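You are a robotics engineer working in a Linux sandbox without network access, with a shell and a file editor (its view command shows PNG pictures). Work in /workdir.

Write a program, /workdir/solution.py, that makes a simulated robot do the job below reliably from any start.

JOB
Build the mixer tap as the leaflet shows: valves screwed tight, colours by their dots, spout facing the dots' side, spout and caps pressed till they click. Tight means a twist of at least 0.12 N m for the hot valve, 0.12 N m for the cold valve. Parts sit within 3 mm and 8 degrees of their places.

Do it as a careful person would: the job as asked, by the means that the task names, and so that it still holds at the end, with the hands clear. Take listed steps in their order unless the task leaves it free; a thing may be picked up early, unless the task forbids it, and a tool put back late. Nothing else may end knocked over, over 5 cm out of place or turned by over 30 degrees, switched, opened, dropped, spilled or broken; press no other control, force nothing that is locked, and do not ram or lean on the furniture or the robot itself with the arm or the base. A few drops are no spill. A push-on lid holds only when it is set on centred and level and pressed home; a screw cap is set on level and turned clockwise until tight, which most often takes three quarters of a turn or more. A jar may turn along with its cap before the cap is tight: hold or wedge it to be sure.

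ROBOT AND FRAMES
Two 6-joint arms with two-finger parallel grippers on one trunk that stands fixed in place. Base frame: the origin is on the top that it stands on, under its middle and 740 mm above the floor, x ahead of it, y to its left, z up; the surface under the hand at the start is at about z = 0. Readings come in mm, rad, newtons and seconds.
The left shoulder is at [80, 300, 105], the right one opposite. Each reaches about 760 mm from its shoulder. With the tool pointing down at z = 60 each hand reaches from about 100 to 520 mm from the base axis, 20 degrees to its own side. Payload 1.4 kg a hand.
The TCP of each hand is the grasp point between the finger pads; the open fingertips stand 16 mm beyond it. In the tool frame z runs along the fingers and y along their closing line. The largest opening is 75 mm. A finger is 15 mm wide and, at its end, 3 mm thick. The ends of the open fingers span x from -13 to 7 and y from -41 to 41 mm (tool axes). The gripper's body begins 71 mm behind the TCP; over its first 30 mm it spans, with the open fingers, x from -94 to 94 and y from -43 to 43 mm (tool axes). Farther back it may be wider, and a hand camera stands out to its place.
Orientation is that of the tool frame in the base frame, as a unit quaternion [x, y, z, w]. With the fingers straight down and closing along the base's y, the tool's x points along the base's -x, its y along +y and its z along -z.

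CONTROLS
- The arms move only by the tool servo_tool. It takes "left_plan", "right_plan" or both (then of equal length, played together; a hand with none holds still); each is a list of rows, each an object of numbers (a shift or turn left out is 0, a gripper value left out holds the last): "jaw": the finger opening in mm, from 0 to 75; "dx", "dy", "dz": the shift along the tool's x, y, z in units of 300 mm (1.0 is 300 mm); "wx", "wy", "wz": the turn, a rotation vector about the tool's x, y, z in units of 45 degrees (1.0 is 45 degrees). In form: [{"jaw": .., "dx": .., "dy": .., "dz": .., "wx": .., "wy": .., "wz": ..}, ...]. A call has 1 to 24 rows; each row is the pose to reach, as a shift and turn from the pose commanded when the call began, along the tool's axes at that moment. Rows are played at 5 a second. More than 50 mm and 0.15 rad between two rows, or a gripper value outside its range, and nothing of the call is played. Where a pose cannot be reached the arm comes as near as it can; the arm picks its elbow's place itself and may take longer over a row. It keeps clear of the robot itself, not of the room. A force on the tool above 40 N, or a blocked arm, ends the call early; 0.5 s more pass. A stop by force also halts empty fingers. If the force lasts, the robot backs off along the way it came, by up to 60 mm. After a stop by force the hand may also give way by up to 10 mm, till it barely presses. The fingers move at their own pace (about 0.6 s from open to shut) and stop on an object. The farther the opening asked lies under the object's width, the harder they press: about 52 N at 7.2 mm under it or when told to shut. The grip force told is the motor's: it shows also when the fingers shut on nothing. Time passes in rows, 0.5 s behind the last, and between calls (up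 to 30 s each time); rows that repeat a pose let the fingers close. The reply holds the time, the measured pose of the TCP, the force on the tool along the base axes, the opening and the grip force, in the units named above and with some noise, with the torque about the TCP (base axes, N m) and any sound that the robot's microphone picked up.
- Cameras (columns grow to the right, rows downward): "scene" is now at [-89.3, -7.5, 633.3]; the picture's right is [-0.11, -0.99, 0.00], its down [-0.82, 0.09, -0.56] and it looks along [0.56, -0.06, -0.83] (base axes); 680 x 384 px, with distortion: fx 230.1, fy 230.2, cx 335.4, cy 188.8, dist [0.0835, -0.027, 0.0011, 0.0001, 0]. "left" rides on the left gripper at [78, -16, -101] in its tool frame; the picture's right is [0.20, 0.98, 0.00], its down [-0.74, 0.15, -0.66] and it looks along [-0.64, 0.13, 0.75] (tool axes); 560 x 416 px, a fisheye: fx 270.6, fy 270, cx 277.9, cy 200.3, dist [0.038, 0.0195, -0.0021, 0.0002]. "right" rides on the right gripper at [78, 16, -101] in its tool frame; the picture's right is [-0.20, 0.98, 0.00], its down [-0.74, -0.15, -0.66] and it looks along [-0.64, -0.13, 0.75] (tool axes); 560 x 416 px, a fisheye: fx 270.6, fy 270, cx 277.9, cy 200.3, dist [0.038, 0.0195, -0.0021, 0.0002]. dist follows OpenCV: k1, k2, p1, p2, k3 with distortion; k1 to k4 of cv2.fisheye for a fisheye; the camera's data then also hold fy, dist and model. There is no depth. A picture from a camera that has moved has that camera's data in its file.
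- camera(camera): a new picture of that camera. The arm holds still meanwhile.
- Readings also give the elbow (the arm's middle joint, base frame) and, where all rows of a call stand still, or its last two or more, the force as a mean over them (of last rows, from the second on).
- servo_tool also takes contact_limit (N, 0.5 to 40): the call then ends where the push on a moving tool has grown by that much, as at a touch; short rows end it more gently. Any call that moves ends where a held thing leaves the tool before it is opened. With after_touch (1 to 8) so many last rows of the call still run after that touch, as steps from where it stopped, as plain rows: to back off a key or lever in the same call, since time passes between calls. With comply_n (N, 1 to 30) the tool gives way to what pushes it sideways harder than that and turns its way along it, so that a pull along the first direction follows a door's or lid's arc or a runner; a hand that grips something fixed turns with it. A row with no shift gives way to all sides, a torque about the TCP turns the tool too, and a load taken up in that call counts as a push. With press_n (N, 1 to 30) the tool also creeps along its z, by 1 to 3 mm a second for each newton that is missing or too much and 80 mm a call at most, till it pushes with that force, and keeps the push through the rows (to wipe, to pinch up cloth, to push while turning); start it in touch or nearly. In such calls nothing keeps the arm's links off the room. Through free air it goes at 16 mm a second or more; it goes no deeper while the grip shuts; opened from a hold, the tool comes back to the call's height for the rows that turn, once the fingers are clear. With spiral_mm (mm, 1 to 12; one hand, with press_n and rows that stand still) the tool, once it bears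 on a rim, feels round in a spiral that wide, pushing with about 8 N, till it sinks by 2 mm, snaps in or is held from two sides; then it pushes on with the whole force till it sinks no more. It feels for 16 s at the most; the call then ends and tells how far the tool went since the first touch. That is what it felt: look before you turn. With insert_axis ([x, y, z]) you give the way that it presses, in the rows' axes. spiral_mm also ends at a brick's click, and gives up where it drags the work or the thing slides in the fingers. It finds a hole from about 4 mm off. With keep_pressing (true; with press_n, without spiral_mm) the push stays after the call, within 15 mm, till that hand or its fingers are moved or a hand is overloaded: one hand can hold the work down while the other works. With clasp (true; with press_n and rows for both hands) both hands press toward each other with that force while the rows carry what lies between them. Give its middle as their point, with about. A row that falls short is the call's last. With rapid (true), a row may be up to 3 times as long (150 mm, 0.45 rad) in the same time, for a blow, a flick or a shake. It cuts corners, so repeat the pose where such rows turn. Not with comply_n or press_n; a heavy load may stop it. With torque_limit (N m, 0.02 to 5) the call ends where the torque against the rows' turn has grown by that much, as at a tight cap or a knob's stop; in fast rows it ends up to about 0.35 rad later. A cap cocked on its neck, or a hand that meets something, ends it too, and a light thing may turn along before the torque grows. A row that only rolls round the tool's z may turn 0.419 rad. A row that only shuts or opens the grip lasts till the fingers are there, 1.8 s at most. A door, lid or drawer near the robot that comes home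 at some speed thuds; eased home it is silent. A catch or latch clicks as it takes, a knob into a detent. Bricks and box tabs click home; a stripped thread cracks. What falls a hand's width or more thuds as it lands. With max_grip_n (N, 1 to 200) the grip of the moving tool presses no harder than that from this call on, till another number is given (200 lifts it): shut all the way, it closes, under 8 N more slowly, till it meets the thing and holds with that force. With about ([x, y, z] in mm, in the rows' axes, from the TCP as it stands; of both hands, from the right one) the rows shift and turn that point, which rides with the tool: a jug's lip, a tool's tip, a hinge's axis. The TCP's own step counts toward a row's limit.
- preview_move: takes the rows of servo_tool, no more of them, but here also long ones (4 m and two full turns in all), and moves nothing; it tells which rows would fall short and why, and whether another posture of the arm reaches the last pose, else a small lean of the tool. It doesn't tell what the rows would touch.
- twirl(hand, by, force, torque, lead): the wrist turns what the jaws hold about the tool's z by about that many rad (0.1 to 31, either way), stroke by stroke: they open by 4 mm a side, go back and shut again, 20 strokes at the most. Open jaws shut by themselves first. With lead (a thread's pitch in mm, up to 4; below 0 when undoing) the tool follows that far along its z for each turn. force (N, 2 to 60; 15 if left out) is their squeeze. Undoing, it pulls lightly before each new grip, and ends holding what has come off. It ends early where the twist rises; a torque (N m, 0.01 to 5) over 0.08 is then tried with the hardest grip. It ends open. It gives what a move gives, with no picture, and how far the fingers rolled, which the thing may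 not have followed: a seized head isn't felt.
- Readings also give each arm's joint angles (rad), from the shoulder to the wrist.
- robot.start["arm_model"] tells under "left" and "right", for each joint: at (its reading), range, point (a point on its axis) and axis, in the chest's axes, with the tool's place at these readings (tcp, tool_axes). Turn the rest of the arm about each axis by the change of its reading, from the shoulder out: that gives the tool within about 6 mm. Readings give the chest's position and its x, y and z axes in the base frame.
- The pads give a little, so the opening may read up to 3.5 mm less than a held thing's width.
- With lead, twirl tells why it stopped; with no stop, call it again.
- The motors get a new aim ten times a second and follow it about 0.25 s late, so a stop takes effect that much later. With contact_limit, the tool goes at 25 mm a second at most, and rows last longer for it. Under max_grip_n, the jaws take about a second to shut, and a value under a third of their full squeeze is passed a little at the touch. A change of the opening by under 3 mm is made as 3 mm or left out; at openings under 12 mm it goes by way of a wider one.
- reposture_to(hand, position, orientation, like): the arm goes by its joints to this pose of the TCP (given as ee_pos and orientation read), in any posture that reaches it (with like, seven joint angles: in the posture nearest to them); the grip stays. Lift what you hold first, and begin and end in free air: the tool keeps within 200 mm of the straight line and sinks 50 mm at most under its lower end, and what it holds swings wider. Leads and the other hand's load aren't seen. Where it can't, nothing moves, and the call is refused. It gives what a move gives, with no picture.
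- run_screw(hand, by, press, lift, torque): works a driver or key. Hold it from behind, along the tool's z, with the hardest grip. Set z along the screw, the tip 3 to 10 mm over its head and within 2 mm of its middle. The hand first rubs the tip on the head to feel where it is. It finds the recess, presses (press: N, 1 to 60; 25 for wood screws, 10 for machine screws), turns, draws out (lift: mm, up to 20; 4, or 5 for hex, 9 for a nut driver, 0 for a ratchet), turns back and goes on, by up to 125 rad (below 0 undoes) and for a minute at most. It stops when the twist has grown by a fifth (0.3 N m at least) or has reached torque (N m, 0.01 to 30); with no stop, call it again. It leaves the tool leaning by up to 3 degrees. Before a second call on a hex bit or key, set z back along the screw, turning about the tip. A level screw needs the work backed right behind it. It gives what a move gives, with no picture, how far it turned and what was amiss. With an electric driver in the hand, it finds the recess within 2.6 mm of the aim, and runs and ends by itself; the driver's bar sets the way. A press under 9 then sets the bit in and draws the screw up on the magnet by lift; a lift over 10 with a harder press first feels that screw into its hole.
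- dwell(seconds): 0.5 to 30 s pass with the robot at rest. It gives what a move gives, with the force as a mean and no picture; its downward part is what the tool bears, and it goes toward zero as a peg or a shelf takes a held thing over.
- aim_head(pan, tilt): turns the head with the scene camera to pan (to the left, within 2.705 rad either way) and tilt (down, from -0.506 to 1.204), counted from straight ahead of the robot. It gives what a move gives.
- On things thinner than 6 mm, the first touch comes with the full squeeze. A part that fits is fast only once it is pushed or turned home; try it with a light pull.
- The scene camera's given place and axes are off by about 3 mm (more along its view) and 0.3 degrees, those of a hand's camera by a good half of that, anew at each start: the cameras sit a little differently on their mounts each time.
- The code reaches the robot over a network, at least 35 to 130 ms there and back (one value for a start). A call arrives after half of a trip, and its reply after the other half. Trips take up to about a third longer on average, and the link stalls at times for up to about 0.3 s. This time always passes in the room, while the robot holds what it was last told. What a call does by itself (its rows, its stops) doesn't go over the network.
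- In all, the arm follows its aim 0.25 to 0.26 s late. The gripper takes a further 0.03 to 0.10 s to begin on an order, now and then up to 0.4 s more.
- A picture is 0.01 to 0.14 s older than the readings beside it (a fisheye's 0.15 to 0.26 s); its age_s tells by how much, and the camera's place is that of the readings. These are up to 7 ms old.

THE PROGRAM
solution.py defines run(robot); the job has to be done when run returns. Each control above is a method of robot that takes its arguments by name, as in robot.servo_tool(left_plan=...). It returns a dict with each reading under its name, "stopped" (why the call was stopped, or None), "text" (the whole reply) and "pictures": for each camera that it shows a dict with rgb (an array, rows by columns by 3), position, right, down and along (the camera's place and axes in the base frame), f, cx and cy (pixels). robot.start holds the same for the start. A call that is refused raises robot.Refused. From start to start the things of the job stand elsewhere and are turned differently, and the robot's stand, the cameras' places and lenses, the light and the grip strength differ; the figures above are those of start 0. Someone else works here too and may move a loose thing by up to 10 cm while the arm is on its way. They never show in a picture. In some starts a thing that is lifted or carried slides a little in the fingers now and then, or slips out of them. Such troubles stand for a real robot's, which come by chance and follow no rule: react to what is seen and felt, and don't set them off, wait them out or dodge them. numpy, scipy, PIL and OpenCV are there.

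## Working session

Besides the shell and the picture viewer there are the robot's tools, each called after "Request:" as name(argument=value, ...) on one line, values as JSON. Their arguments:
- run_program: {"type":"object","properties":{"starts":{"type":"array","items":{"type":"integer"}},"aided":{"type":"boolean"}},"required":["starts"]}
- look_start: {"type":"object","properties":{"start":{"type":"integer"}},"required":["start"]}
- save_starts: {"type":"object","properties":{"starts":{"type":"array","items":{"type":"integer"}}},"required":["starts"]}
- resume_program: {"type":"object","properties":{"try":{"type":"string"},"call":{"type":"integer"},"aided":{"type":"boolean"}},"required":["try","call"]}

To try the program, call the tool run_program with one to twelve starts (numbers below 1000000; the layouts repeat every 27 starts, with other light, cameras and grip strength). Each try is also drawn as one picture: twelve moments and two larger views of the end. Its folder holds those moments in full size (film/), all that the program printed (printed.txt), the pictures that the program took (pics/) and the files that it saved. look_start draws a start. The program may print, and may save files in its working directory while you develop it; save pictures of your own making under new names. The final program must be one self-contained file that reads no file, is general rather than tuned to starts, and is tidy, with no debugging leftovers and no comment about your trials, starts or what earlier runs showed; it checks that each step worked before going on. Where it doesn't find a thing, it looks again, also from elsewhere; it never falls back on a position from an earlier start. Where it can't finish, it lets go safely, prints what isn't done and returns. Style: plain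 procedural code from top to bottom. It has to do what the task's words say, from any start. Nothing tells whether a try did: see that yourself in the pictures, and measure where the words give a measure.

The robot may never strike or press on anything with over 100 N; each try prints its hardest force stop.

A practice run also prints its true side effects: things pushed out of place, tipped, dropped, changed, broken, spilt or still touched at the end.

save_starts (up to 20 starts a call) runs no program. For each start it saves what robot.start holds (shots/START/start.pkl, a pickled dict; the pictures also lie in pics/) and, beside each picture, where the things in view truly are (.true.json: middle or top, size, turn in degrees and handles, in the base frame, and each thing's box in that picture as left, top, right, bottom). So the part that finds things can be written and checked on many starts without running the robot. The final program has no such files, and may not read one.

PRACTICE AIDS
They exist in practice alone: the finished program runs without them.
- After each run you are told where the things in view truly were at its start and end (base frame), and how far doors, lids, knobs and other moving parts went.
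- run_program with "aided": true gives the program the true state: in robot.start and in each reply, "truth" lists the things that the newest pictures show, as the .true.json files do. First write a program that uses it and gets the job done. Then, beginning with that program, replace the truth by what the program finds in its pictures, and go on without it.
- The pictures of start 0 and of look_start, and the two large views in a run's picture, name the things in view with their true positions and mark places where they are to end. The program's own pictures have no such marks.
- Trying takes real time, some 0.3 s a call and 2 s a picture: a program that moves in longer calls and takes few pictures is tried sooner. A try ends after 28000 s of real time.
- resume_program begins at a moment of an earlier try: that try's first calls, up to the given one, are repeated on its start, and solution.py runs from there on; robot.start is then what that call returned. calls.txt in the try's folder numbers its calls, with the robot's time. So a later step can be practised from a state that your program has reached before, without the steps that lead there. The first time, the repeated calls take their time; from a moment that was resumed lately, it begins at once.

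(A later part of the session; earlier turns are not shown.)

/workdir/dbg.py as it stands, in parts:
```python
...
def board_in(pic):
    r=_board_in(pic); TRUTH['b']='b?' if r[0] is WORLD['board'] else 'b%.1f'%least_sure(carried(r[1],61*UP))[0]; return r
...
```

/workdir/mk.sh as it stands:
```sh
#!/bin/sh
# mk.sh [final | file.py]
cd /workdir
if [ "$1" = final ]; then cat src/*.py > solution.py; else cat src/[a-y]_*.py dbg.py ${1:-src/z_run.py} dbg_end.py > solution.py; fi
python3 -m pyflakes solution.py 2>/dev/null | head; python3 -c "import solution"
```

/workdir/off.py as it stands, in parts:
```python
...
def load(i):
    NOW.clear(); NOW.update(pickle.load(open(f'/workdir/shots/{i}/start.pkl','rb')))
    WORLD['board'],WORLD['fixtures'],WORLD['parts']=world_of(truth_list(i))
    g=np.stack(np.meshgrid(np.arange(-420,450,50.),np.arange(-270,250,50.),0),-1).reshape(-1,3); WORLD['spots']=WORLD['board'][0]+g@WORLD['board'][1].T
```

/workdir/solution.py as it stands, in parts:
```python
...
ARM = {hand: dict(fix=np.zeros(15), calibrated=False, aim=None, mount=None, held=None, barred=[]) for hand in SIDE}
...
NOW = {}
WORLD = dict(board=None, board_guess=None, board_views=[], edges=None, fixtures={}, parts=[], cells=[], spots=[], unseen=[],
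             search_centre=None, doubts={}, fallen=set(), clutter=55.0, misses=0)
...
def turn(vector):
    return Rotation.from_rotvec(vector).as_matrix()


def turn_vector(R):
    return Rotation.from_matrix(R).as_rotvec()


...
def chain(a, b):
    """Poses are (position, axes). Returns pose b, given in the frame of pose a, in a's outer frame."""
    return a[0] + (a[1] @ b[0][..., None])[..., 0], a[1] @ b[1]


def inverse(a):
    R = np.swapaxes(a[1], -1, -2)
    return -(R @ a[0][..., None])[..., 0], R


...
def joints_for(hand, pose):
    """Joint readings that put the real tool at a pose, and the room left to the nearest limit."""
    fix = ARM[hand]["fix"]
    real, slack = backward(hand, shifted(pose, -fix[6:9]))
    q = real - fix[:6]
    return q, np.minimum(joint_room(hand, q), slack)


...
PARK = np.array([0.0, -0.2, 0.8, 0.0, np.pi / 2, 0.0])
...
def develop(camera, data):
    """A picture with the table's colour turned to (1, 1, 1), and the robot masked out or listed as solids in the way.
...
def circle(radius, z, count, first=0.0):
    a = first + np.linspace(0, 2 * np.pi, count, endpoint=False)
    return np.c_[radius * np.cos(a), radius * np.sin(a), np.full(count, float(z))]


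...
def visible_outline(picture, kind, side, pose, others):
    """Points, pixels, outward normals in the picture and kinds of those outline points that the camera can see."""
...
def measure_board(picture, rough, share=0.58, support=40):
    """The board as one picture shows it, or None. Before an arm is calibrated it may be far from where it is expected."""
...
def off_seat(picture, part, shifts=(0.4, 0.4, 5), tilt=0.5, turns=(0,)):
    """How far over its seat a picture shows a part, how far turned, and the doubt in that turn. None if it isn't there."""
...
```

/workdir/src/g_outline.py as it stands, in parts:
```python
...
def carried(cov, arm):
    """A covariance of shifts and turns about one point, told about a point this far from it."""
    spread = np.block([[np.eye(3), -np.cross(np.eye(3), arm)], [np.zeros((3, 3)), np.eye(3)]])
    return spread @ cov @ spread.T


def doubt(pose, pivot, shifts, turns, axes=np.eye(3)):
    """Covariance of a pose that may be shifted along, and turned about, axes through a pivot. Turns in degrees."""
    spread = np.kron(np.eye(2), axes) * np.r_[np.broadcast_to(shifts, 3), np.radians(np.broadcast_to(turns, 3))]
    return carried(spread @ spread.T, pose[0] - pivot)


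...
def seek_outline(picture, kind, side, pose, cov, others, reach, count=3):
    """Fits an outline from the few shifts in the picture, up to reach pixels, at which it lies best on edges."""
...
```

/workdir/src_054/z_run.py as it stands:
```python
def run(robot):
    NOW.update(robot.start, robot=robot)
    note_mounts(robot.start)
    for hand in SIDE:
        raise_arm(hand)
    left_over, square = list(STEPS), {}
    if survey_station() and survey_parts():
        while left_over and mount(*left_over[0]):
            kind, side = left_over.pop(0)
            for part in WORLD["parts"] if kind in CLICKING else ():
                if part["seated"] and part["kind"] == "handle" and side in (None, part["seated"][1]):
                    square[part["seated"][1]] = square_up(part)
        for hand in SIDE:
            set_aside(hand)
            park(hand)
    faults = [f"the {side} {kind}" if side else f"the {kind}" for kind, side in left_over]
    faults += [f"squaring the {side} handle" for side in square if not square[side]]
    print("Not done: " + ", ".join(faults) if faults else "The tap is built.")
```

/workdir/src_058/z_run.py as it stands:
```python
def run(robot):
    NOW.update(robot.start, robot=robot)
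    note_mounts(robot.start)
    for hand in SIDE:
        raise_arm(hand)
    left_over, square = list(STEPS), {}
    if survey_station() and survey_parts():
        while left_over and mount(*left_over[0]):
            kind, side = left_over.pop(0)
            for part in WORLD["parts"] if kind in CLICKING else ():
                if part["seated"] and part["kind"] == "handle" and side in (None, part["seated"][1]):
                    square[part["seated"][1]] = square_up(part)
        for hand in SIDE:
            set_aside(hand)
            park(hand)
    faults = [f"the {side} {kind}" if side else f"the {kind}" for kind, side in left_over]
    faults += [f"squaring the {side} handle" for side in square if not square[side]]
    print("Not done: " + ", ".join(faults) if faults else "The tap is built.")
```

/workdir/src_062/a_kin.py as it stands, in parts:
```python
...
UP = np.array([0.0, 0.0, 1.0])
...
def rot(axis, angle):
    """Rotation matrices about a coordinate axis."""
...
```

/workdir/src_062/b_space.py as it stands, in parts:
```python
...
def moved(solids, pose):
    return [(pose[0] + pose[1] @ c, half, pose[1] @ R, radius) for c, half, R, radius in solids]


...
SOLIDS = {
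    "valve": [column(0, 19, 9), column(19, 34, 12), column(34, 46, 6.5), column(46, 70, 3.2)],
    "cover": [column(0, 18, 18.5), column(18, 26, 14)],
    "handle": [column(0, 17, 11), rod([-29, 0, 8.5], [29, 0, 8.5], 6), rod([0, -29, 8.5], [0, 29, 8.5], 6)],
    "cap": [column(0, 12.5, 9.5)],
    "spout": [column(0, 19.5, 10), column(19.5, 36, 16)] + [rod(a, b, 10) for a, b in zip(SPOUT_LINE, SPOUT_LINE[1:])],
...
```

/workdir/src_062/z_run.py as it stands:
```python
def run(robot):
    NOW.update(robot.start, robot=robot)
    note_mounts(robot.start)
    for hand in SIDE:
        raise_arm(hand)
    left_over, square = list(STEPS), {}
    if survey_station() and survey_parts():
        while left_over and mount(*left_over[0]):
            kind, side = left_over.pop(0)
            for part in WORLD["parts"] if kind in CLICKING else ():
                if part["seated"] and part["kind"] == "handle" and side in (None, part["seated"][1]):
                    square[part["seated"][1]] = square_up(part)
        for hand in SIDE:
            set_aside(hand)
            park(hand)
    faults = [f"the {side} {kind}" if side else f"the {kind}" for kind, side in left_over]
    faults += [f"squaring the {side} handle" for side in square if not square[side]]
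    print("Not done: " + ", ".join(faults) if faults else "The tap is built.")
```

```bash
cd /workdir && ls runs/064_start109; grep -n -i "board" runs/064_start109/log.txt | head -5; cat dbg.py | head -120; grep -n "off_seat\|face_front" runs/062_start9[1-6]/log.txt | grep -i spout | head -30
```

```text
calls.txt
film
film.png
log.txt
pics
printed.txt
shots.pkl
solution.py
state_cap_cold.pkl
state_cap_hot.pkl
state_cover_cold.pkl
state_cover_hot.pkl
state_handle_cold.pkl
state_handle_hot.pkl
state_spout_None.pkl
state_valve_cold.pkl
state_valve_hot.pkl
import pickle,time,traceback,os
np.set_printoptions(precision=1,suppress=True,linewidth=170)
KINDS={'valve cover':'cover','cross handle':'handle','hot valve':'valve','cold valve':'valve','index cap':'cap','spout':'spout'}
SHOTS=[]; TRUTH={'calls':0,'depth':0,'tag':[]}
def log(*a):
    with open('log.txt','a') as f: print('%4d'%TRUTH['calls'],' '*TRUTH['depth'],*a,file=f)
def state():
    return dict(now={k:v for k,v in NOW.items() if k not in('robot','pictures','heard','arm_model')},call=TRUTH['calls'],
        arm={h:dict(ARM[h],held=ARM[h]['held'] and dict(ARM[h]['held']),barred=list(ARM[h]['barred'])) for h in SIDE},world=dict(WORLD,fixtures=dict(WORLD['fixtures']),parts=[dict(p) for p in WORLD['parts']],board_views=[]))
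_photograph=photograph
def photograph(camera):
    p=_photograph(camera); d=dict(NOW['pictures'][camera]); d['jpg']=cv2.imencode('.png',d.pop('rgb'))[1]
    with open('shots.pkl','ab') as f: pickle.dump(dict(state(),camera=camera,data=d,tag='/'.join(TRUTH['tag'])),f)
    return p
_call=call
def call(name,**k):
    TRUTH['calls']+=1; r=_call(name,**k); t=r['text']
    if r['stopped'] or 'out of reach' in t: log('STOP',r['stopped'],[l[:200] for l in t.split('\n') if 'out of reach' in l] or (t[:200] if r['stopped']=='refused' else ''))
    if r['stopped'] and name=='servo_tool': log('  at stop',[(where(h),NOW[h+'_moment']) for h in SIDE if h+'_plan' in k])
    if 'press_n' in k: log('PRESS',('spiral' if 'spiral_mm' in k else k['press_n']),where([h for h in SIDE if h+'_plan' in k][0]),[l[:200] for l in t.split('\n') if not l.startswith(('left','right','chest','head','t:','truth'))])
    for l in t.split('\n'):
        if any(w in l.lower() for w in('sound','click','thud','crack','heard')): log('SOUND',l[:200])
    return r
def brief(v):
        if 'blur' in v: return '[%.2f, %.3f, %.1f]'%(v['high'],v['yaw'],np.degrees(v['blur']))
        if 'share' in v and 'merit' in v: return 'fit %.2f/%d'%(v['share'],v['support'])
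        if 'way' in v: return 'plan %s drag s%.1f g%.1f tool %s lean %d y_z %.2f shift %s'%(v['hand'],v['score'],v['gain'],v['tool'][0],np.degrees(np.arccos(-v['tool'][1][2,2])),v['tool'][1][2,1],v['way'][-1])
        if 'tool' in v: return 'plan %s w%d j%d s%.1f tool %s lean %d%s'%(v['hand'],v['width'],v['jaw'],v['score'],v['tool'][0],np.degrees(np.arccos(-v['tool'][1][2,2])),' spot %s'%v['spot'][0] if 'spot' in v else '')
        if 'kind' in v: return '%s %s %s'%(v['side'] or '',v['kind'],brief(v['pose']))
        return 'pic' if 'camera' in v else 'dict'
    if isinstance(v,tuple) and len(v)==2 and isinstance(v[1],np.ndarray) and v[1].shape==(3,3): return '%s t%.0f'%(v[0],np.degrees(tilt_of(v[1])))
    if isinstance(v,(list,tuple)): return '['+', '.join(brief(x) for x in v[:6])+']'
    return '%.2f'%v if isinstance(v,float) else str(v)
def traced(name,enter=False,extra=None):
    fn=globals()[name]
    def w(*a,**k):
        s=' '.join(brief(x) for x in a)
        if enter: log(name,s)
        TRUTH['depth']+=1; TRUTH['tag'].append(name)
        try: r=fn(*a,**k)
        finally: TRUTH['depth']-=1; TRUTH['tag'].pop()
        log(name if enter else name+' '+s,'->',brief(r),extra(*a) if extra else ''); return r
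    globals()[name]=w
_set_jaw=set_jaw
def set_jaw(hand,jaw,force=200):
    w=_set_jaw(hand,jaw,force)
    if jaw==0 and 'screw_down' not in TRUTH['tag']: log('grip %.1f'%w,where(hand))
    return w
def true_of(kind): return [(t['centre'],t['yaw'],t['tilt']) for t in NOW.get('truth',[]) if KINDS.get(t['name'])==kind]
def held_note(pic):
    h=ARM[pic['camera']]['held']; d=chain(inverse(h['gripped']),h['in_hand']); G=h['gripped'][1]
    return 'shift %s turn %s'%(h['in_hand'][0]+h['in_hand'][1][:,2]*10-h['gripped'][0]-G[:,2]*10,np.degrees(G@turn_vector(d[1])))
def where(hand,*a):
    return 'at %s F %s w %.1f'%(tool_pose(hand)[0],np.array(NOW[hand+'_ft_force']),opening(hand))
for n in('mount','square_up','take_again','turn_by','back_out','press_again','drag','pick_up','put_down','put_in_place','screw_down','inspect','feed'): traced(n,True)
for n in('survey_station','survey_parts','is_upturned','plan_for','refit','off_seat','stroke_plan','look_at'): traced(n)
traced('calibrate',extra=lambda h:(ARM[h]['calibrated'],np.degrees(ARM[h]['fix'][:6])))
def tnote(h):
    k=ARM[h]['held'] and ARM[h]['held']['kind']; b=WORLD['board']
    return ['%s y%d t%d'%(chain(inverse(b),(np.array(c),np.eye(3)))[0],(y-np.degrees(yaw_of(b[1]))+180)%360-180,t) for c,y,t in true_of(k or 'spout') if length((np.array(c)-tool_pose(h)[0])*FLAT)<70]
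_watch=watch
def watch(h,p,m):
    r=_watch(h,p,m); log('watch ->',r,'eye %s'%chain(inverse(WORLD['board']),true_camera(OTHER[h],joints(OTHER[h])))[0].round()); return r
_observe=observe
def observe(h,camera,board,cov):
    r=_observe(h,camera,board,cov); l=chain(inverse(board),held_pose(h))
    log('observe','own' if h==camera else 'oth','->','None' if r is None else 'sd %.1f'%least_sure(r)[0],TRUTH['b'],'foot',l[0],'t%.1f y%.1f'%(np.degrees(tilt_of(l[1])),np.degrees(yaw_of(l[1]))),*tnote(h)); return r
_measure_held=measure_held
def measure_held(h,pic,*a):
    g=ARM[h]['held']['in_hand']; r=_measure_held(h,pic,*a); n=ARM[h]['held']['in_hand']
    if 'feed' not in TRUTH['tag']: log('measure_held ->',r is not None,'shift',n[0]-g[0],'turn',np.degrees(turn_vector(n[1]@g[1].T)))
    return r
traced('lower',extra=where); traced('press_home',True,extra=where); traced('face_front',True,extra=lambda h,p:tnote(h))
_board_in=board_in
def board_in(pic):
    r=_board_in(pic); TRUTH['b']='b?' if r[0] is WORLD['board'] else 'b%.1f'%least_sure(carried(r[1],61*UP))[0]; return r
_send=send
def send(hand,*a,**k):
    r=_send(hand,*a,**k)
    if TRUTH['tag'][-1:]==['press_home'] and not NOW['clicked']: log('push',where(hand),'turn',np.degrees(turn_vector(read_pose(hand)[1]@ARM[hand]['aim'][1].T)) if ARM[hand]['aim'] else '')
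    return r
_mount=mount
def mount(*a):
    with open('state_%s_%s.pkl'%(a[0],a[1] if len(a)<3 else 'loose'),'wb') as f: pickle.dump((ARM,WORLD,TRUTH['calls']),f)
    log('parts',[brief(p) for p in loose_parts()]); return _mount(*a)
def resume(robot,path,step):
    A,W,c=pickle.load(open('/workdir/runs/%s/state_%s_%s.pkl'%(path,*step),'rb')); NOW.update(robot.start,robot=robot); ARM.update(A); WORLD.update(W); TRUTH['calls']=c
    if 'left_ee_pos' not in NOW: call('dwell',seconds=.5)
    return STEPS[STEPS.index(step):]
def resume_at(robot,path,call_no):
    with open('/workdir/runs/%s/shots.pkl'%path,'rb') as f:
        while True:
            s=pickle.load(f)
            if s['call']>=call_no: break
    assert s['call']==call_no,s['call']
    NOW.update(robot.start,robot=robot); ARM.update(s['arm']); WORLD.update(s['world']); TRUTH['calls']=call_no
    for h in SIDE:
        if ARM[h]['held']: ARM[h]['held']=[p for p in WORLD['parts'] if p['pose'] is None][0]
    if 'left_ee_pos' not in NOW: call('dwell',seconds=.5)
_nudge=nudge
def nudge(hand,shift,*a,**k):
    if TRUTH['tag'][-1:]==['feed']: log('nudge_up')
    return _nudge(hand,shift,*a,**k)
runs/062_start91/log.txt:385: 780     face_front right  spout [257.9 112.5  43. ] t0
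runs/062_start91/log.txt:387: 782      off_seat pic  spout [257.9 112.5  43. ] t0 [0.40, 0.40, 2] 1.20 [-0.3 -0.2 -0.2 -0.1 -0.1  0.   0.1  0.1  0.2  0.2  0.3] -> [2.52, 0.019, 0.3] 
runs/062_start91/log.txt:402: 809   off_seat pic  spout [257.9 112.5  43. ] t0 -> [-1.38, -0.005, 0.3] 
runs/062_start92/log.txt:337: 671     face_front right  spout [327.7 182.2  43. ] t0
runs/062_start92/log.txt:339: 673      off_seat pic  spout [327.7 182.2  43. ] t0 [0.40, 0.40, 2] 1.20 [-0.3 -0.2 -0.2 -0.1 -0.1  0.   0.1  0.1  0.2  0.2  0.3] -> [2.07, 0.003, 0.2] 
runs/062_start92/log.txt:354: 693   off_seat pic  spout [327.7 182.2  43. ] t0 -> [-1.59, 0.002, 0.2] 
runs/062_start93/log.txt:362: 727     face_front right  spout [ 382.9 -241.9   43. ] t0
runs/062_start93/log.txt:364: 730      off_seat pic  spout [ 382.9 -241.9   43. ] t0 [0.40, 0.40, 2] 1.20 [-0.3 -0.2 -0.2 -0.1 -0.1  0.   0.1  0.1  0.2  0.2  0.3] -> [-0.94, 0.033, 1.7] 
runs/062_start93/log.txt:366: 732      off_seat pic  spout [ 382.9 -241.9   43. ] t0 [0.40, 0.40, 2] 1.20 [-0.3 -0.2 -0.2 -0.1 -0.1  0.   0.1  0.1  0.2  0.2  0.3] -> [-0.10, 0.001, 1.8] 
runs/062_start93/log.txt:368: 735      off_seat pic  spout [ 382.9 -241.9   43. ] t0 [0.40, 0.40, 2] 1.20 [-0.3 -0.2 -0.2 -0.1 -0.1  0.   0.1  0.1  0.2  0.2  0.3] -> [1.59, -0.025, 0.8] 
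runs/062_start93/log.txt:380: 749   off_seat pic  spout [ 382.9 -241.9   43. ] t0 -> [-2.35, -0.049, 0.5] 
runs/062_start94/log.txt:354: 735     face_front right  spout [328.4 114.2  43. ] t0
runs/062_start94/log.txt:356: 738      off_seat pic  spout [328.4 114.2  43. ] t0 [0.40, 0.40, 2] 1.20 [-0.3 -0.2 -0.2 -0.1 -0.1  0.   0.1  0.1  0.2  0.2  0.3] -> [1.12, -0.003, 0.2] 
runs/062_start94/log.txt:375: 762   off_seat pic  spout [328.4 114.2  43. ] t0 -> [-3.23, -0.014, 0.3] 
runs/062_start95/log.txt:356: 727     face_front right  spout [327.8 113.7  43. ] t0
runs/062_start95/log.txt:358: 729      off_seat pic  spout [327.8 113.7  43. ] t0 [0.40, 0.40, 2] 1.20 [-0.3 -0.2 -0.2 -0.1 -0.1  0.   0.1  0.1  0.2  0.2  0.3] -> [1.27, -0.009, 0.2] 
runs/062_start95/log.txt:374: 748   off_seat pic  spout [327.8 113.7  43. ] t0 -> [-2.22, -0.006, 0.2] 
runs/062_start96/log.txt:393: 848     face_front right  spout [328.8 112.7  43. ] t0
runs/062_start96/log.txt:395: 850      off_seat pic  spout [328.8 112.7  43. ] t0 [0.40, 0.40, 2] 1.20 [-0.3 -0.2 -0.2 -0.1 -0.1  0.   0.1  0.1  0.2  0.2  0.3] -> [1.87, 0.006, 0.3] 
runs/062_start96/log.txt:416: 874   off_seat pic  spout [328.8 112.7  43. ] t0 -> [-2.59, -0.048, 0.4] 
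```

```bash
cd /workdir && ./mk.sh && for r in runs/062_start* runs/064_start109 runs/058_start*; do echo "== $r"; awk '/face_front (left|right)/{f=1} f' $r/log.txt | grep "off_seat pic  spout\|face_front ->\|watch\|press_home ->" | sed 's/ t0 \[0.40.*\] ->/ ->/; s/  */ /g; s/spout \[[^]]*\]//' | cut -c1-140; done 2>/dev/null | head -150
```

```text
== runs/062_start100
 749 watch -> False eye [-85. -62. 168.]
 751 face_front -> None ['[ -1. -46.6 126. ] y-1 t1']
 777 press_home -> None at [253.7 248.7 125.7] F [2. 8.6 2. ] w 18.3
 780 off_seat pic  t0 -> [-2.53, -0.010, 0.6] 
== runs/062_start101
 713 watch -> True eye [ 19. -299. 204.]
 714 off_seat pic  -> [0.72, 0.010, 0.2] 
 715 face_front -> None ['[ 1.4 -43.3 125. ] y-1 t1']
 731 press_home -> None at [366.9 137.7 105.5] F [-1.3 4.3 4.3] w 18.3
 734 off_seat pic  t0 -> [-2.24, -0.002, 0.3] 
== runs/062_start102
 836 watch -> True eye [ 1. -251. 212.]
 837 off_seat pic  -> [2.83, 0.005, 0.2] 
 839 face_front -> None ['[ 2.3 -46. 126. ] y0 t1']
 867 press_home -> None at [289.9 66.5 125.5] F [12. 19.1 -5.2] w 18.5
 870 off_seat pic  t0 -> [-2.52, -0.034, 0.3] 
== runs/062_start91
 781 watch -> True eye [ 5. -239. 222.]
 782 off_seat pic  -> [2.52, 0.019, 0.3] 
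 783 face_front -> None ['[ 1.7 -44.8 127. ] y0 t1']
 806 press_home -> None at [257.7 102.9 102.6] F [ -7. -12.6 12.3] w 18.3
 809 off_seat pic  t0 -> [-1.38, -0.005, 0.3] 
== runs/062_start92
 672 watch -> True eye [ -5. -282. 205.]
 673 off_seat pic  -> [2.07, 0.003, 0.2] 
 675 face_front -> None ['[ -0.3 -44.9 126. ] y0 t0']
 690 press_home -> None at [331.2 171.1 122.7] F [-1.4 0.4 2.6] w 18.2
 693 off_seat pic  t0 -> [-1.59, 0.002, 0.2] 
== runs/062_start93
 729 watch -> True eye [-407. -189. 412.]
 730 off_seat pic  -> [-0.94, 0.033, 1.7] 
 731 watch -> True eye [-387. -145. 405.]
 732 off_seat pic  -> [-0.10, 0.001, 1.8] 
 734 watch -> True eye [-42. 282. 333.]
 735 off_seat pic  -> [1.59, -0.025, 0.8] 
 737 face_front -> None ['[ -2.6 -42.5 126. ] y0 t1']
 746 press_home -> None at [ 376. -235.3 121.5] F [ 6.7 -2.7 4.2] w 18.2
 749 off_seat pic  t0 -> [-2.35, -0.049, 0.5] 
== runs/062_start94
 737 watch -> True eye [ 26. -230. 194.]
 738 off_seat pic  -> [1.12, -0.003, 0.2] 
 740 face_front -> None ['[ 2.6 -44.7 125. ] y0 t0']
 759 press_home -> None at [329.2 103.6 104.9] F [-2.1 6.1 4.3] w 18.3
 762 off_seat pic  t0 -> [-3.23, -0.014, 0.3] 
== runs/062_start95
 728 watch -> True eye [ 30. -251. 203.]
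 729 off_seat pic  -> [1.27, -0.009, 0.2] 
 731 face_front -> None ['[ 1.8 -43.2 126. ] y0 t1']
 745 press_home -> None at [329.3 103.3 104. ] F [0.2 6.1 1.6] w 18.2
 748 off_seat pic  t0 -> [-2.22, -0.006, 0.2] 
== runs/062_start96
 849 watch -> True eye [ 9. -276. 231.]
 850 off_seat pic  -> [1.87, 0.006, 0.3] 
 851 face_front -> None ['[ 2.4 -45.3 125. ] y0 t0']
 871 press_home -> None at [326.2 103. 122.6] F [3.6 7.6 4.6] w 18.5
 874 off_seat pic  t0 -> [-2.59, -0.048, 0.4] 
== runs/062_start97
 825 watch -> True eye [ 7. -237. 202.]
 826 off_seat pic  -> [2.05, 0.003, 0.2] 
 828 face_front -> None ['[ -4.9 -42. 126. ] y0 t0']
 851 press_home -> None at [439.4 6.3 107.8] F [ 5.9 -3.8 1.5] w 18.2
 854 off_seat pic  t0 -> [-2.40, 0.019, 0.4] 
== runs/062_start98
 770 watch -> True eye [ -37. -328. 203.]
 771 off_seat pic  -> [1.83, -0.006, 0.2] 
 773 face_front -> None ['[ 6.4 -42.3 127. ] y0 t2']
 799 press_home -> None at [321.2 110.3 124.4] F [1.6 2.3 0.9] w 18.2
 802 off_seat pic  t0 -> [-2.94, 0.010, 0.5] 
== runs/062_start99
 755 watch -> True eye [ 2. -291. 239.]
 756 off_seat pic  -> [1.18, 0.006, 0.3] 
 757 face_front -> None ['[ 2.7 -44.9 125. ] y0 t0']
 771 press_home -> None at [330. 101.3 106. ] F [0.6 5.3 1.8] w 18.1
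 774 off_seat pic  t0 -> [-1.32, 0.007, 0.3] 
== runs/064_start109
 740 watch -> True eye [ -8. -220. 219.]
 741 off_seat pic  -> [0.53, 0.011, 0.2] 
 743 face_front -> None ['[ 3.3 -44.4 125. ] y0 t1']
 766 press_home -> None at [259.2 100.9 104.6] F [0. 3.7 0.1] w 18.5
 769 off_seat pic  t0 -> [-1.53, -0.007, 0.3] 
== runs/058_start85
 756 watch -> True eye [ 24. -299. 136.]
 757 off_seat pic  -> [0.63, -0.003, 0.2] 
 759 face_front -> None ['[ 1.7 -42.6 124. ] y-1 t1']
 770 press_home -> None at [363.8 -6.3 107.8] F [1.3 0.4 4.4] w 18.4
 773 off_seat pic  t0 -> [-3.68, -0.023, 0.9] 
== runs/058_start86
 865 watch -> True eye [ 2. -273. 285.]
 866 off_seat pic  -> [1.14, -0.004, 0.3] 
 868 face_front -> None ['[ 4.1 -44.7 127. ] y0 t1']
 891 press_home -> None at [364.2 137.3 105.3] F [0.8 8.4 4.3] w 18.2
 894 off_seat pic  t0 -> [-2.24, -0.015, 0.3] 
== runs/058_start87
 771 watch -> True eye [ 9. -274. 207.]
 772 off_seat pic  -> [0.58, 0.004, 0.2] 
 773 face_front -> None ['[ 1. -41.8 125. ] y0 t1']
 793 press_home -> None at [359.7 135.7 120.5] F [2.4 6.8 4.8] w 18.5
 796 off_seat pic  t0 -> [-2.25, -0.020, 0.4] 
== runs/058_start88
 695 watch -> True eye [ 21. -257. 193.]
 696 off_seat pic  -> [1.64, 0.001, 0.4] 
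 697 face_front -> None ['[ 1. -46.4 126. ] y0 t0']
 710 press_home -> None at [330.8 102.4 105.3] F [2.2 6.6 0.4] w 18.3
 713 off_seat pic  t0 -> [-2.11, 0.000, 0.3] 
== runs/058_start89
 728 watch -> True eye [ -18. -177. 325.]
 729 off_seat pic  -> [0.18, -0.039, 0.2] 
 731 watch -> True eye [ -19. -233. 181.]
 732 off_seat pic  -> [0.37, -0.004, 0.2] 
 734 face_front -> None ['[ -1. -45.9 123. ] y0 t2']
 754 press_home -> None at [ 384.8 -227. 124.6] F [-0.2 -2.8 3.8] w 18.1
 757 off_seat pic  t0 -> [-2.75, -0.003, 0.4] 
== runs/058_start90
 620 watch -> True eye [ 15. -234. 216.]
 621 off_seat pic  -> [1.86, 0.010, 0.2] 
 623 face_front -> None ['[ 1.7 -41.5 126. ] y0 t1']
 642 press_home -> None at [293.4 140. 103.6] F [-1.7 1.1 4.9] w 18.2
 645 off_seat pic  t0 -> [-1.64, 0.003, 0.3] 
```

```bash
cd /workdir && ./fl.sh 062_start96 846 876 170; ./fl.sh 062_start102 834 872 170; grep -n "def watch" -B1 -A3 src/l_mount.py | head
```

```text
 847 observe own -> sd 1.7 b1.3 foot [-0.3 0.1 44. ] t0.0 y-0.3 [ 2.4 -45.3 126. ] y0 t0
 848 observe oth -> sd 0.6 b0.6 foot [-0.9 -0. 44. ] t0.5 y0.1 [ 2.4 -45.3 126. ] y0 t0
 848 feed -> True 
 848 press_home right spout [328.8 112.7 43. ] t0
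 848 face_front right spout [328.8 112.7 43. ] t0
 849 watch -> True eye [ 9. -276. 231.]
 850 off_seat pic spout [328.8 112.7 43. ] t0 [0.40, 0.40, 2] 1.20 [-0.3 -0.2 -0.2 -0.1 -0.1 0. 0.1 0.1 0.2 0.2 0.3] -> [1.87, 0.006, 0.3] 
 851 face_front -> None ['[ 2.4 -45.3 125. ] y0 t0']
 852 push at [327.2 106.6 128.9] F [-0.3 -0.9 4.5] w 18.5 turn [ 0.4 -0.3 -0.1]
 853 push at [326.8 108. 128.2] F [-4.3 -5.9 4.2] w 18.5 turn [ 0.9 -0.4 0.1]
 854 push at [326.5 107. 128. ] F [-2.7 -5.1 2.4] w 18.5 turn [ 2.1 -0.9 0.2]
 855 push at [326.2 107.4 126.9] F [-2.1 -5.3 9.6] w 18.5 turn [ 3.1 -1.3 0.5]
 856 push at [326.2 107.4 126.9] F [-1.8 -3.8 8.5] w 18.5 turn [ 4.1 -1.7 0.8]
 857 push at [326.2 108. 126.3] F [-3.4 -6.7 10. ] w 18.5 turn [ 4.8 -2. 0.7]
 858 push at [325.9 107.7 126.2] F [-1.5 -4.6 10.4] w 18.5 turn [ 5.8 -2.6 0.8]
 859 push at [325.6 108. 125.2] F [-1.7 -6.3 13.6] w 18.5 turn [ 6.7 -3.1 1. ]
 860 push at [326.3 108. 124.9] F [-4.6 -6.8 13.6] w 18.5 turn [ 7.9 -3.7 1.3]
 861 push at [326.1 107.8 124.8] F [-3.5 -4.3 11.4] w 18.5 turn [ 9.1 -4.2 1.5]
 862 push at [326. 109. 122.9] F [-3.9 -6.5 17.6] w 18.5 turn [10.3 -4.8 1.8]
 863 push at [325.7 108.7 122.2] F [-0.9 -3.1 16.8] w 18.5 turn [11.2 -5.3 2.1]
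 864 push at [325.4 109.6 117. ] F [-4.4 -8.5 18.1] w 18.5 turn [11.6 -5.3 2.3]
 865 push at [324.8 108.8 117.5] F [-3.5 -5.6 18.2] w 18.5 turn [12.7 -6.1 2.1]
 866 push at [325. 108.7 115.3] F [-5. -6.5 21.3] w 18.5 turn [13.8 -6.6 2. ]
 867 push at [323.8 108.4 113.8] F [-3.8 -5.7 21. ] w 18.5 turn [14.6 -7. 2. ]
 868 SOUND heard: snap
 871 press_home -> None at [326.2 103. 122.6] F [3.6 7.6 4.6] w 18.5
 873 put_in_place -> None 
 874 off_seat pic spout [328.8 112.7 43. ] t0 -> [-2.59, -0.048, 0.4] 
 874 mount -> True 
 874 square_up handle [381.7 165.8 88.5] t0
 834 observe own -> sd 1.6 b1.5 foot [ 0.1 -0.3 45.3] t0.6 y-0.2 [ 2.3 -46. 127. ] y0 t1
 835 observe oth -> sd 0.7 b1.1 foot [ 0. -0.2 45.4] t0.6 y-0.4 [ 2.3 -46. 127. ] y0 t1
 835 feed -> True 
 835 press_home right spout [293.3 76.2 43. ] t0
 835 face_front right spout [293.3 76.2 43. ] t0
 836 watch -> True eye [ 1. -251. 212.]
 837 off_seat pic spout [293.3 76.2 43. ] t0 [0.40, 0.40, 2] 1.20 [-0.3 -0.2 -0.2 -0.1 -0.1 0. 0.1 0.1 0.2 0.2 0.3] -> [2.83, 0.005, 0.2] 
 839 face_front -> None ['[ 2.3 -46. 126. ] y0 t1']
 840 push at [291.6 69.5 127.7] F [-1.8 -2.6 4.4] w 18.2 turn [ 0.6 -0.3 -0.2]
 841 push at [291.1 70.1 127.5] F [-2.6 -5.7 2.3] w 18.2 turn [ 1.4 -0.6 0.1]
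 842 push at [290.7 71. 126.8] F [-3. -4.9 4.7] w 18.2 turn [ 2.6 -1.1 0.4]
 843 push at [290.4 71.2 126.2] F [-2.6 -7.5 6.8] w 18.2 turn [ 3.9 -1.6 0.5]
 844 push at [290.2 70.8 126.1] F [-1.9 -2.1 7.9] w 18.2 turn [ 5.1 -2.3 0.8]
 845 push at [289.9 72.1 125.2] F [-2.1 -8.4 12. ] w 18.2 turn [ 6.3 -2.9 0.7]
 846 push at [290.7 71.6 125.9] F [ 0.1 -0.5 5.7] w 18.2 turn [ 7.1 -3.5 0.8]
 847 push at [290.5 73.5 123.7] F [-3.6 -8.6 13.1] w 18.2 turn [ 8.2 -3.8 1. ]
 848 push at [291.1 71.9 124.1] F [-0.4 -0.7 11.1] w 18.2 turn [ 9.3 -4.4 1.1]
 849 push at [290.6 73.5 120.5] F [ -4.9 -10.2 13.5] w 18.2 turn [10. -4.3 1.6]
 850 push at [289.2 72.2 120.5] F [-1.8 -3.9 16.1] w 18.2 turn [11.4 -5.2 1.8]
 851 push at [288.9 72.3 118.2] F [-2.8 -6. 15.2] w 18.2 turn [12.3 -5.5 2. ]
 852 push at [288.6 72.1 116.7] F [-3.4 -6. 18.1] w 18.2 turn [13.4 -6. 2. ]
 853 push at [288.1 73.4 115.8] F [-3.1 -9.6 21.1] w 18.2 turn [14.6 -6.4 2.3]
 854 push at [288.1 71.7 114.1] F [-1.7 -3.3 19.1] w 18.2 turn [15.6 -6.6 2.4]
 855 SOUND heard: snap
 867 press_home -> None at [289.9 66.5 125.5] F [12. 19.1 -5.2] w 18.5
 869 put_in_place -> None 
 870 off_seat pic spout [293.3 76.2 43. ] t0 -> [-2.52, -0.034, 0.3] 
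 870 mount -> True 
 870 square_up handle [346.1 129.5 88.5] t0
49-
50:def watch(hand, point, merit):
51-    """Brings the free hand to a view of a point on the held part. merit rates the camera's places; zero won't do."""
52-    other = OTHER[hand]
53-    views = [view_options(other, point, near, far, openness=10) for near, far in ((140, 300), (300, 600))]
```

```bash
cd /workdir && cat > /tmp/rp.py <<'E'
import sys,pickle,json,cv2,numpy as np
sys.path.insert(0,'/workdir')
import solution as S
from solution import *
S.log=lambda *a:None
shots=[]
with open('/workdir/runs/064_start109/shots.pkl','rb') as f:
    while True:
        try: shots.append(pickle.load(f))
        except EOFError: break
s=[s for s in shots if s['call']==741][0]
NOW.update(s['now']); ARM.update(s['arm']); WORLD.update(s['world'])
part=[p for p in WORLD['parts'] if p['kind']=='spout'][0]
board=WORLD['board']
seat=chain(board,(np.array([0,0,43.]),np.eye(3)))
outs=[]
for n in (841,846,849,855,892,897):
    d=json.load(open('/workdir/runs/063_start109/pics/%d_left.json'%n)); d['rgb']=cv2.imread('/workdir/runs/063_start109/pics/%d_left.png'%n)[...,::-1].copy()
    given = np.array(d["position"], float), turn(turn_vector(np.array([d["right"], d["down"], d["along"]]).T))
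    # find joints that give this camera pose
    tool=chain(given,inverse(ARM['left']['mount']))
    fix=ARM['left']['fix']; ARM['left']['fix']=0*fix
    q=joints_for('left',tool)[0]; ARM['left']['fix']=fix
    S.joints=lambda h,q=q:(q if h=='left' else PARK)
    p=S.develop('left',d)
    fit=S.measure_board(p,False,0.42,15)
    r=S.off_seat(p,dict(part,pose=seat),[0.4,0.4,2],1.2,np.radians(np.arange(-15,16,3)))
    print(n,'eye',chain(inverse(board),(p['eye'],p['axes']))[0],'board',fit and (round(fit['share'],2),round(fit['support'])),r and (r['high'],np.degrees(r['yaw']),np.degrees(r['blur'])))
    im=cv2.resize(d['rgb'][...,::-1],None,fx=1.5,fy=1.5)
    b=fit['pose'] if fit else board
    for k,po in (('board',b),('spout',chain(b,(np.array([0,0,44.]),np.eye(3))))):
        P,uv,_,_=S.visible_outline(p,k,None,po,[])
        for u in uv: cv2.circle(im,tuple(np.round(u*1.5).astype(int)),1,(0,255,0),-1)
    outs.append(im)
cv2.imwrite('/tmp/m.png',np.vstack([np.hstack(outs[i:i+2]) for i in (0,2,4)]))
E
python3 /tmp/rp.py
```

```text
841 eye [ 15.  -31.5 276.1] board (np.float64(0.61), 110) (np.float64(0.13664000595123582), np.float64(-5.796714838783398), np.float64(0.1914787967521802))
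846 eye [   9.4 -108.3  287.8] board (np.float64(0.61), 113) (np.float64(-0.3254990056544713), np.float64(8.93627652234271), np.float64(0.30355078466371294))
849 eye [ -19.  -177.4  263.3] board (np.float64(0.67), 142) (np.float64(2.449795912510133), np.float64(3.8530709669272314), np.float64(0.14442061049171637))
855 eye [ 35.3 -85.1 319.9] board (np.float64(0.71), 158) (np.float64(0.5277105793114387), np.float64(-3.9034653075780463), np.float64(0.3208067954712206))
892 eye [-49.4 -41.4 247.1] board (np.float64(0.88), 85) None
897 eye [ 60.2  -0.2 294.4] board (np.float64(0.65), 150) (np.float64(-3.9979403382484193), np.float64(5.5057744938918844), np.float64(0.16125818556555443))
```

View /tmp/m.png

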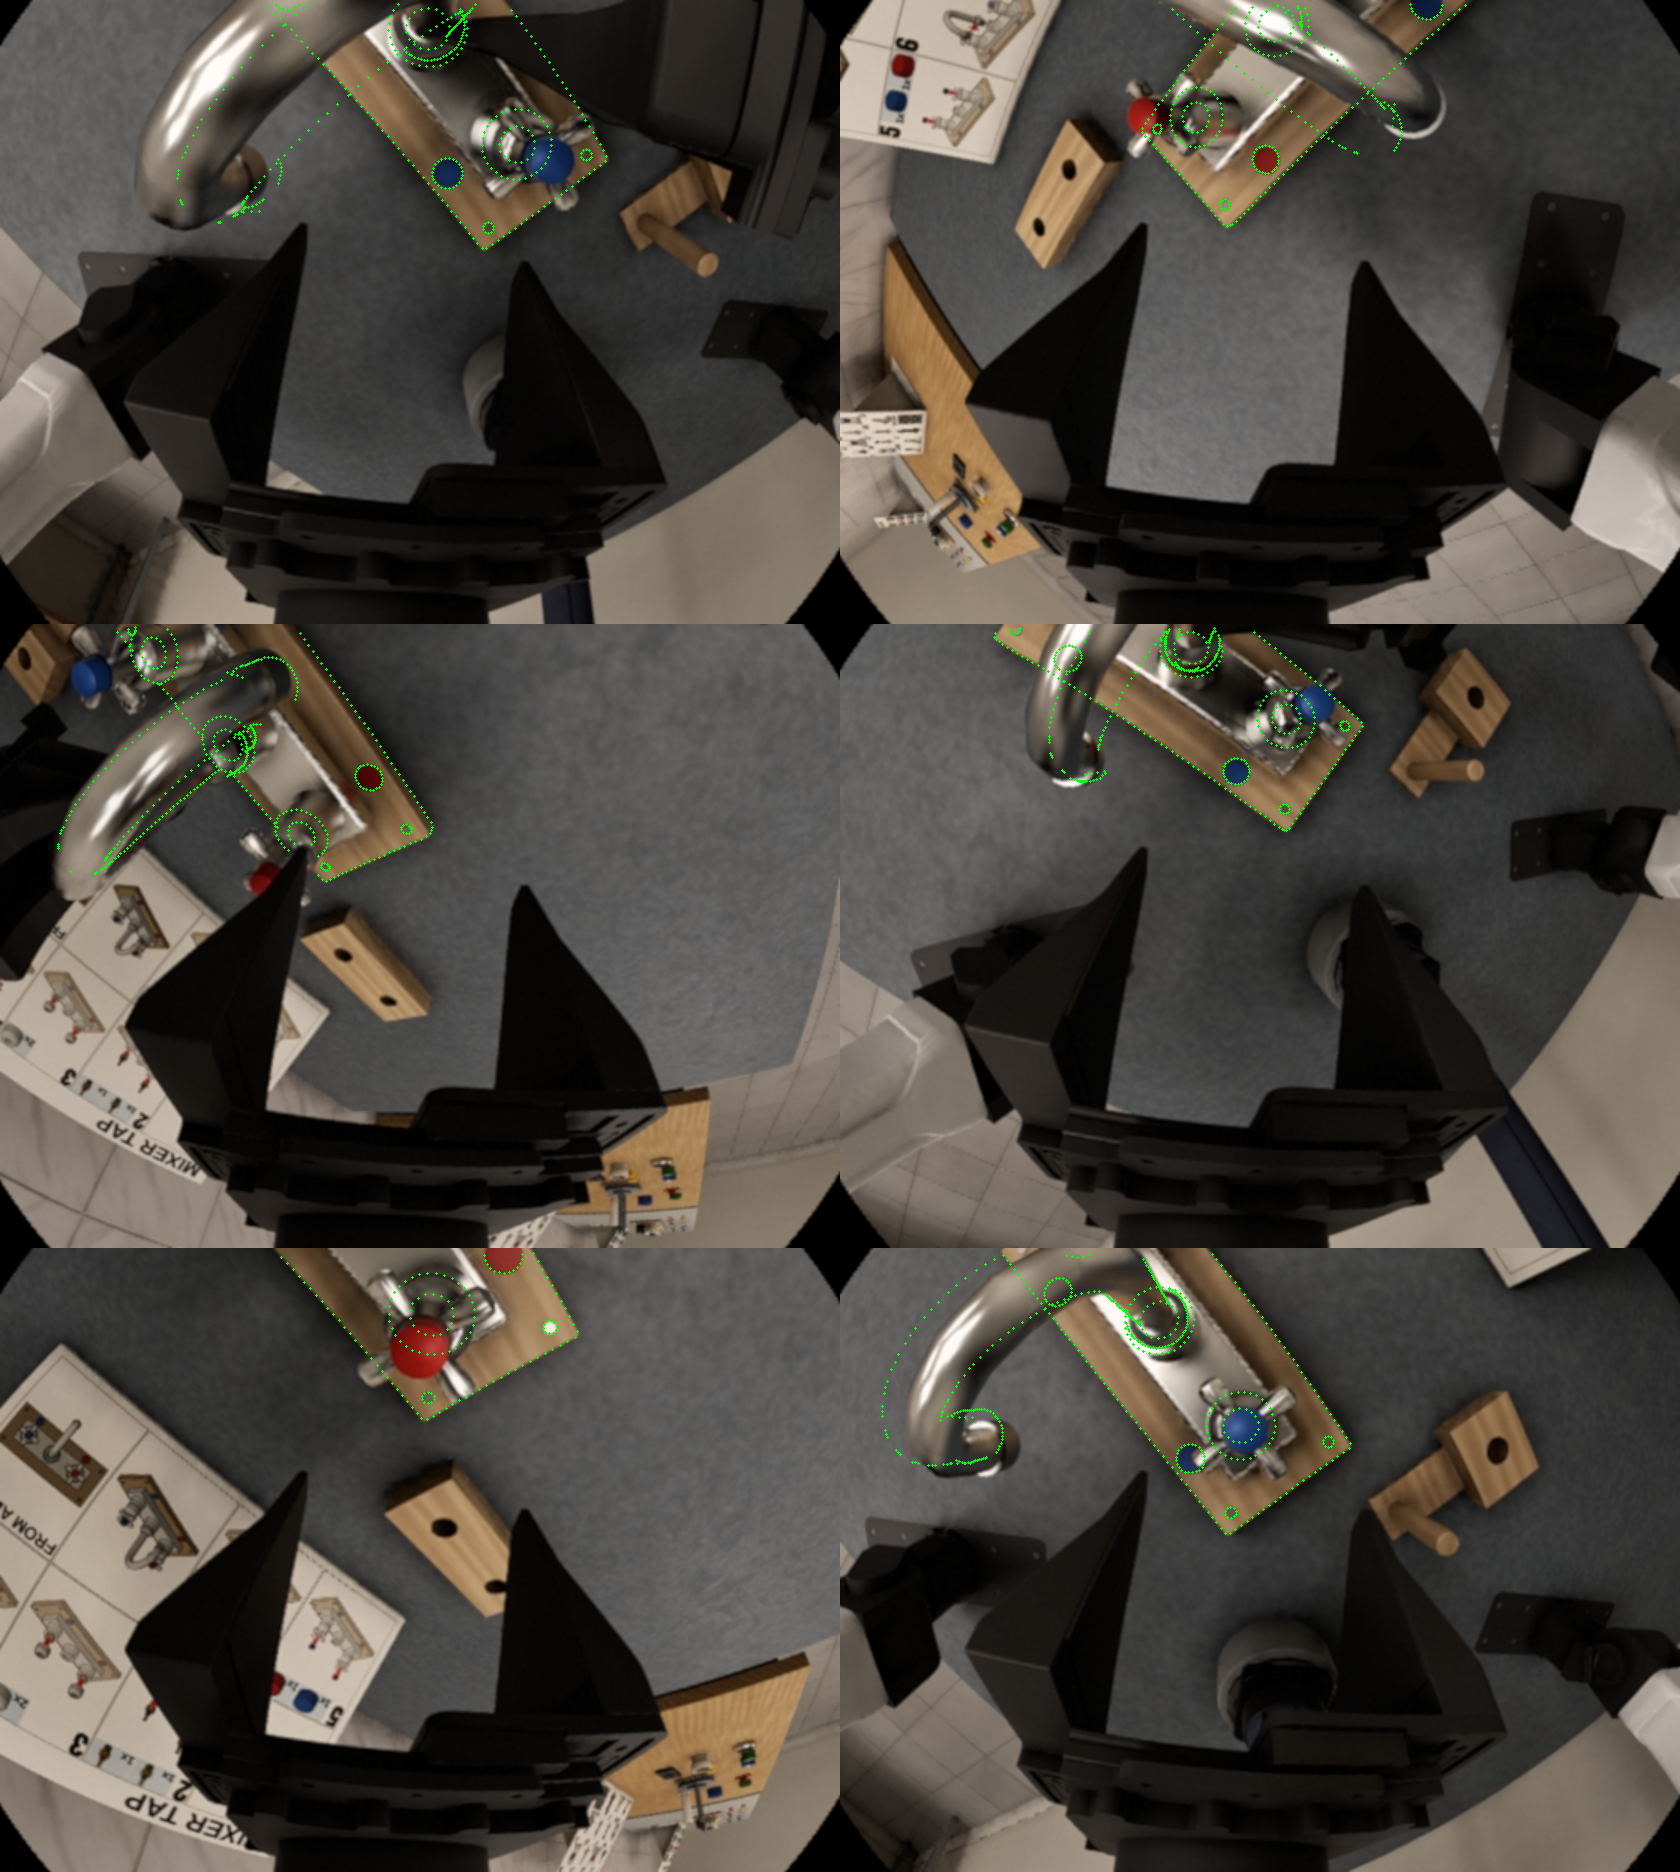

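```bash
cd /workdir && python3 - <<'E'
s=open('/tmp/rp.py').read()
s=s.replace("    im=cv2.resize","""    for sh,ti in ((0.4,1.2),(1,2),(1.5,3),(3,4)):
        board2,blur=S.board_in(p); seat2=chain(board2,chain(inverse(board),seat))
        cov=doubt(seat2,seat2[0],[sh,sh,2],[ti,ti,5])
        fits=[S.seek_outline(p,'spout',None,(seat2[0],rot(2,a)@seat2[1]),cov,moved(SOLIDS['board'],board2),8) for a in np.radians(np.arange(-15,16,3))]
        f=max(fits,key=lambda f:f['merit']); l=chain(inverse(seat2),f['pose'])
        print('    ',sh,ti,'share %.2f sup %d strain %.1f'%(f['share'],f['support'],f['strain']),l[0],np.degrees(turn_vector(l[1])),np.degrees(np.sqrt(np.diag(f['cov'])[3:])), 'board sd',np.sqrt(np.diag(carried(blur,200*UP)))[:3])
    im=cv2.resize""",1)
open('/tmp/rp2.py','w').write(s)
E
python3 /tmp/rp2.py
```

```text
841 eye [ 15.  -31.5 276.1] board (np.float64(0.61), 110) (np.float64(0.13664000595123582), np.float64(-5.796714838783398), np.float64(0.1914787967521802))
     0.4 1.2 share 0.42 sup 63 strain 2.6 [-0.4  0.2  0.1] [-0.7 -1.  -5.8] [0.3 0.2 0.2] board sd [1.6 1.2 1.6]
     1 2 share 0.45 sup 59 strain 4.4 [-1.1 -0.  -1.7] [-3.2 -0.1 -7.5] [0.4 0.3 0.2] board sd [1.6 1.2 1.6]
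     1.5 3 share 0.43 sup 67 strain 1.3 [-0.5  0.4 -1.6] [-0.8 -1.6 -4.6] [0.4 0.2 0.2] board sd [1.6 1.2 1.6]
     3 4 share 0.50 sup 61 strain 2.2 [-1.4 -1.  -0.6] [-5.4  0.7 -8.5] [0.4 0.2 0.2] board sd [1.6 1.2 1.6]
846 eye [   9.4 -108.3  287.8] board (np.float64(0.61), 113) (np.float64(-0.3254990056544713), np.float64(8.93627652234271), np.float64(0.30355078466371294))
     0.4 1.2 share 0.47 sup 43 strain 1.0 [ 0.1  0.1 -0.3] [-0.8 -0.3  8.9] [0.2 0.3 0.3] board sd [1.3 1.6 1. ]
     1 2 share 0.48 sup 42 strain 0.3 [ 0.1  0.2 -0.4] [-0.8 -0.1  8.6] [0.3 0.5 0.3] board sd [1.3 1.6 1. ]
     1.5 3 share 0.46 sup 41 strain 0.5 [ 0.2  0.4 -0.3] [-0.7 -0.5  9.1] [0.4 0.6 0.3] board sd [1.3 1.6 1. ]
     3 4 share 0.58 sup 53 strain 1.9 [-3.9  0.   0.8] [-0.7 -0.7 12.1] [0.5 0.8 0.3] board sd [1.3 1.6 1. ]
849 eye [ -19.  -177.4  263.3] board (np.float64(0.67), 142) (np.float64(2.449795912510133), np.float64(3.8530709669272314), np.float64(0.14442061049171637))
     0.4 1.2 share 0.45 sup 78 strain 5.0 [ 0.1 -0.   2.4] [ 0.  -2.2  3.8] [0.2 0.2 0.1] board sd [1.  1.3 0.9]
     1 2 share 0.47 sup 81 strain 3.9 [ 0.7 -0.1  2.7] [ 0.1 -2.4  3.9] [0.4 0.3 0.1] board sd [1.  1.3 0.9]
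     1.5 3 share 0.48 sup 82 strain 3.4 [ 1.1 -0.6  2.6] [-0.1 -2.6  4. ] [0.4 0.4 0.1] board sd [1.  1.3 0.9]
     3 4 share 0.56 sup 97 strain 5.1 [ 0.8 -5.8  1.1] [-2.6 -2.5  3.9] [0.2 0.2 0.1] board sd [1.  1.3 0.9]
855 eye [ 35.3 -85.1 319.9] board (np.float64(0.71), 158) (np.float64(0.5277105793114387), np.float64(-3.9034653075780463), np.float64(0.3208067954712206))
     0.4 1.2 share 0.45 sup 64 strain 5.7 [-0.1 -0.2  0.5] [ 2.5 -0.9 -3.9] [0.3 0.2 0.3] board sd [1.3 1.  1. ]
     1 2 share 0.48 sup 68 strain 3.5 [-0.5 -0.8 -0.4] [ 2.3 -0.9 -3.9] [0.4 0.3 0.3] board sd [1.3 1.  1. ]
     1.5 3 share 0.54 sup 77 strain 3.6 [-0.1 -2.5 -1.4] [ 1.3 -0.9 -4.4] [0.4 0.3 0.3] board sd [1.3 1.  1. ]
     3 4 share 0.55 sup 81 strain 1.9 [ 3.1 -0.8  0.1] [ 2.5 -0.9 -6.2] [0.5 0.3 0.3] board sd [1.3 1.  1. ]
892 eye [-49.4 -41.4 247.1] board (np.float64(0.88), 85) NoneTraceback (most recent call last):
  File "/tmp/rp2.py", line 34, in <module>
    print('    ',sh,ti,'share %.2f sup %d strain %.1f'%(f['share'],f['support'],f['strain']),l[0],np.degrees(turn_vector(l[1])),np.degrees(np.sqrt(np.diag(f['cov'])[3:])), 'board sd',np.sqrt(np.diag(carried(blur,200*UP)))[:3])
                                                                                                                                                           ~^^^^^^^
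KeyError: 'cov'
```

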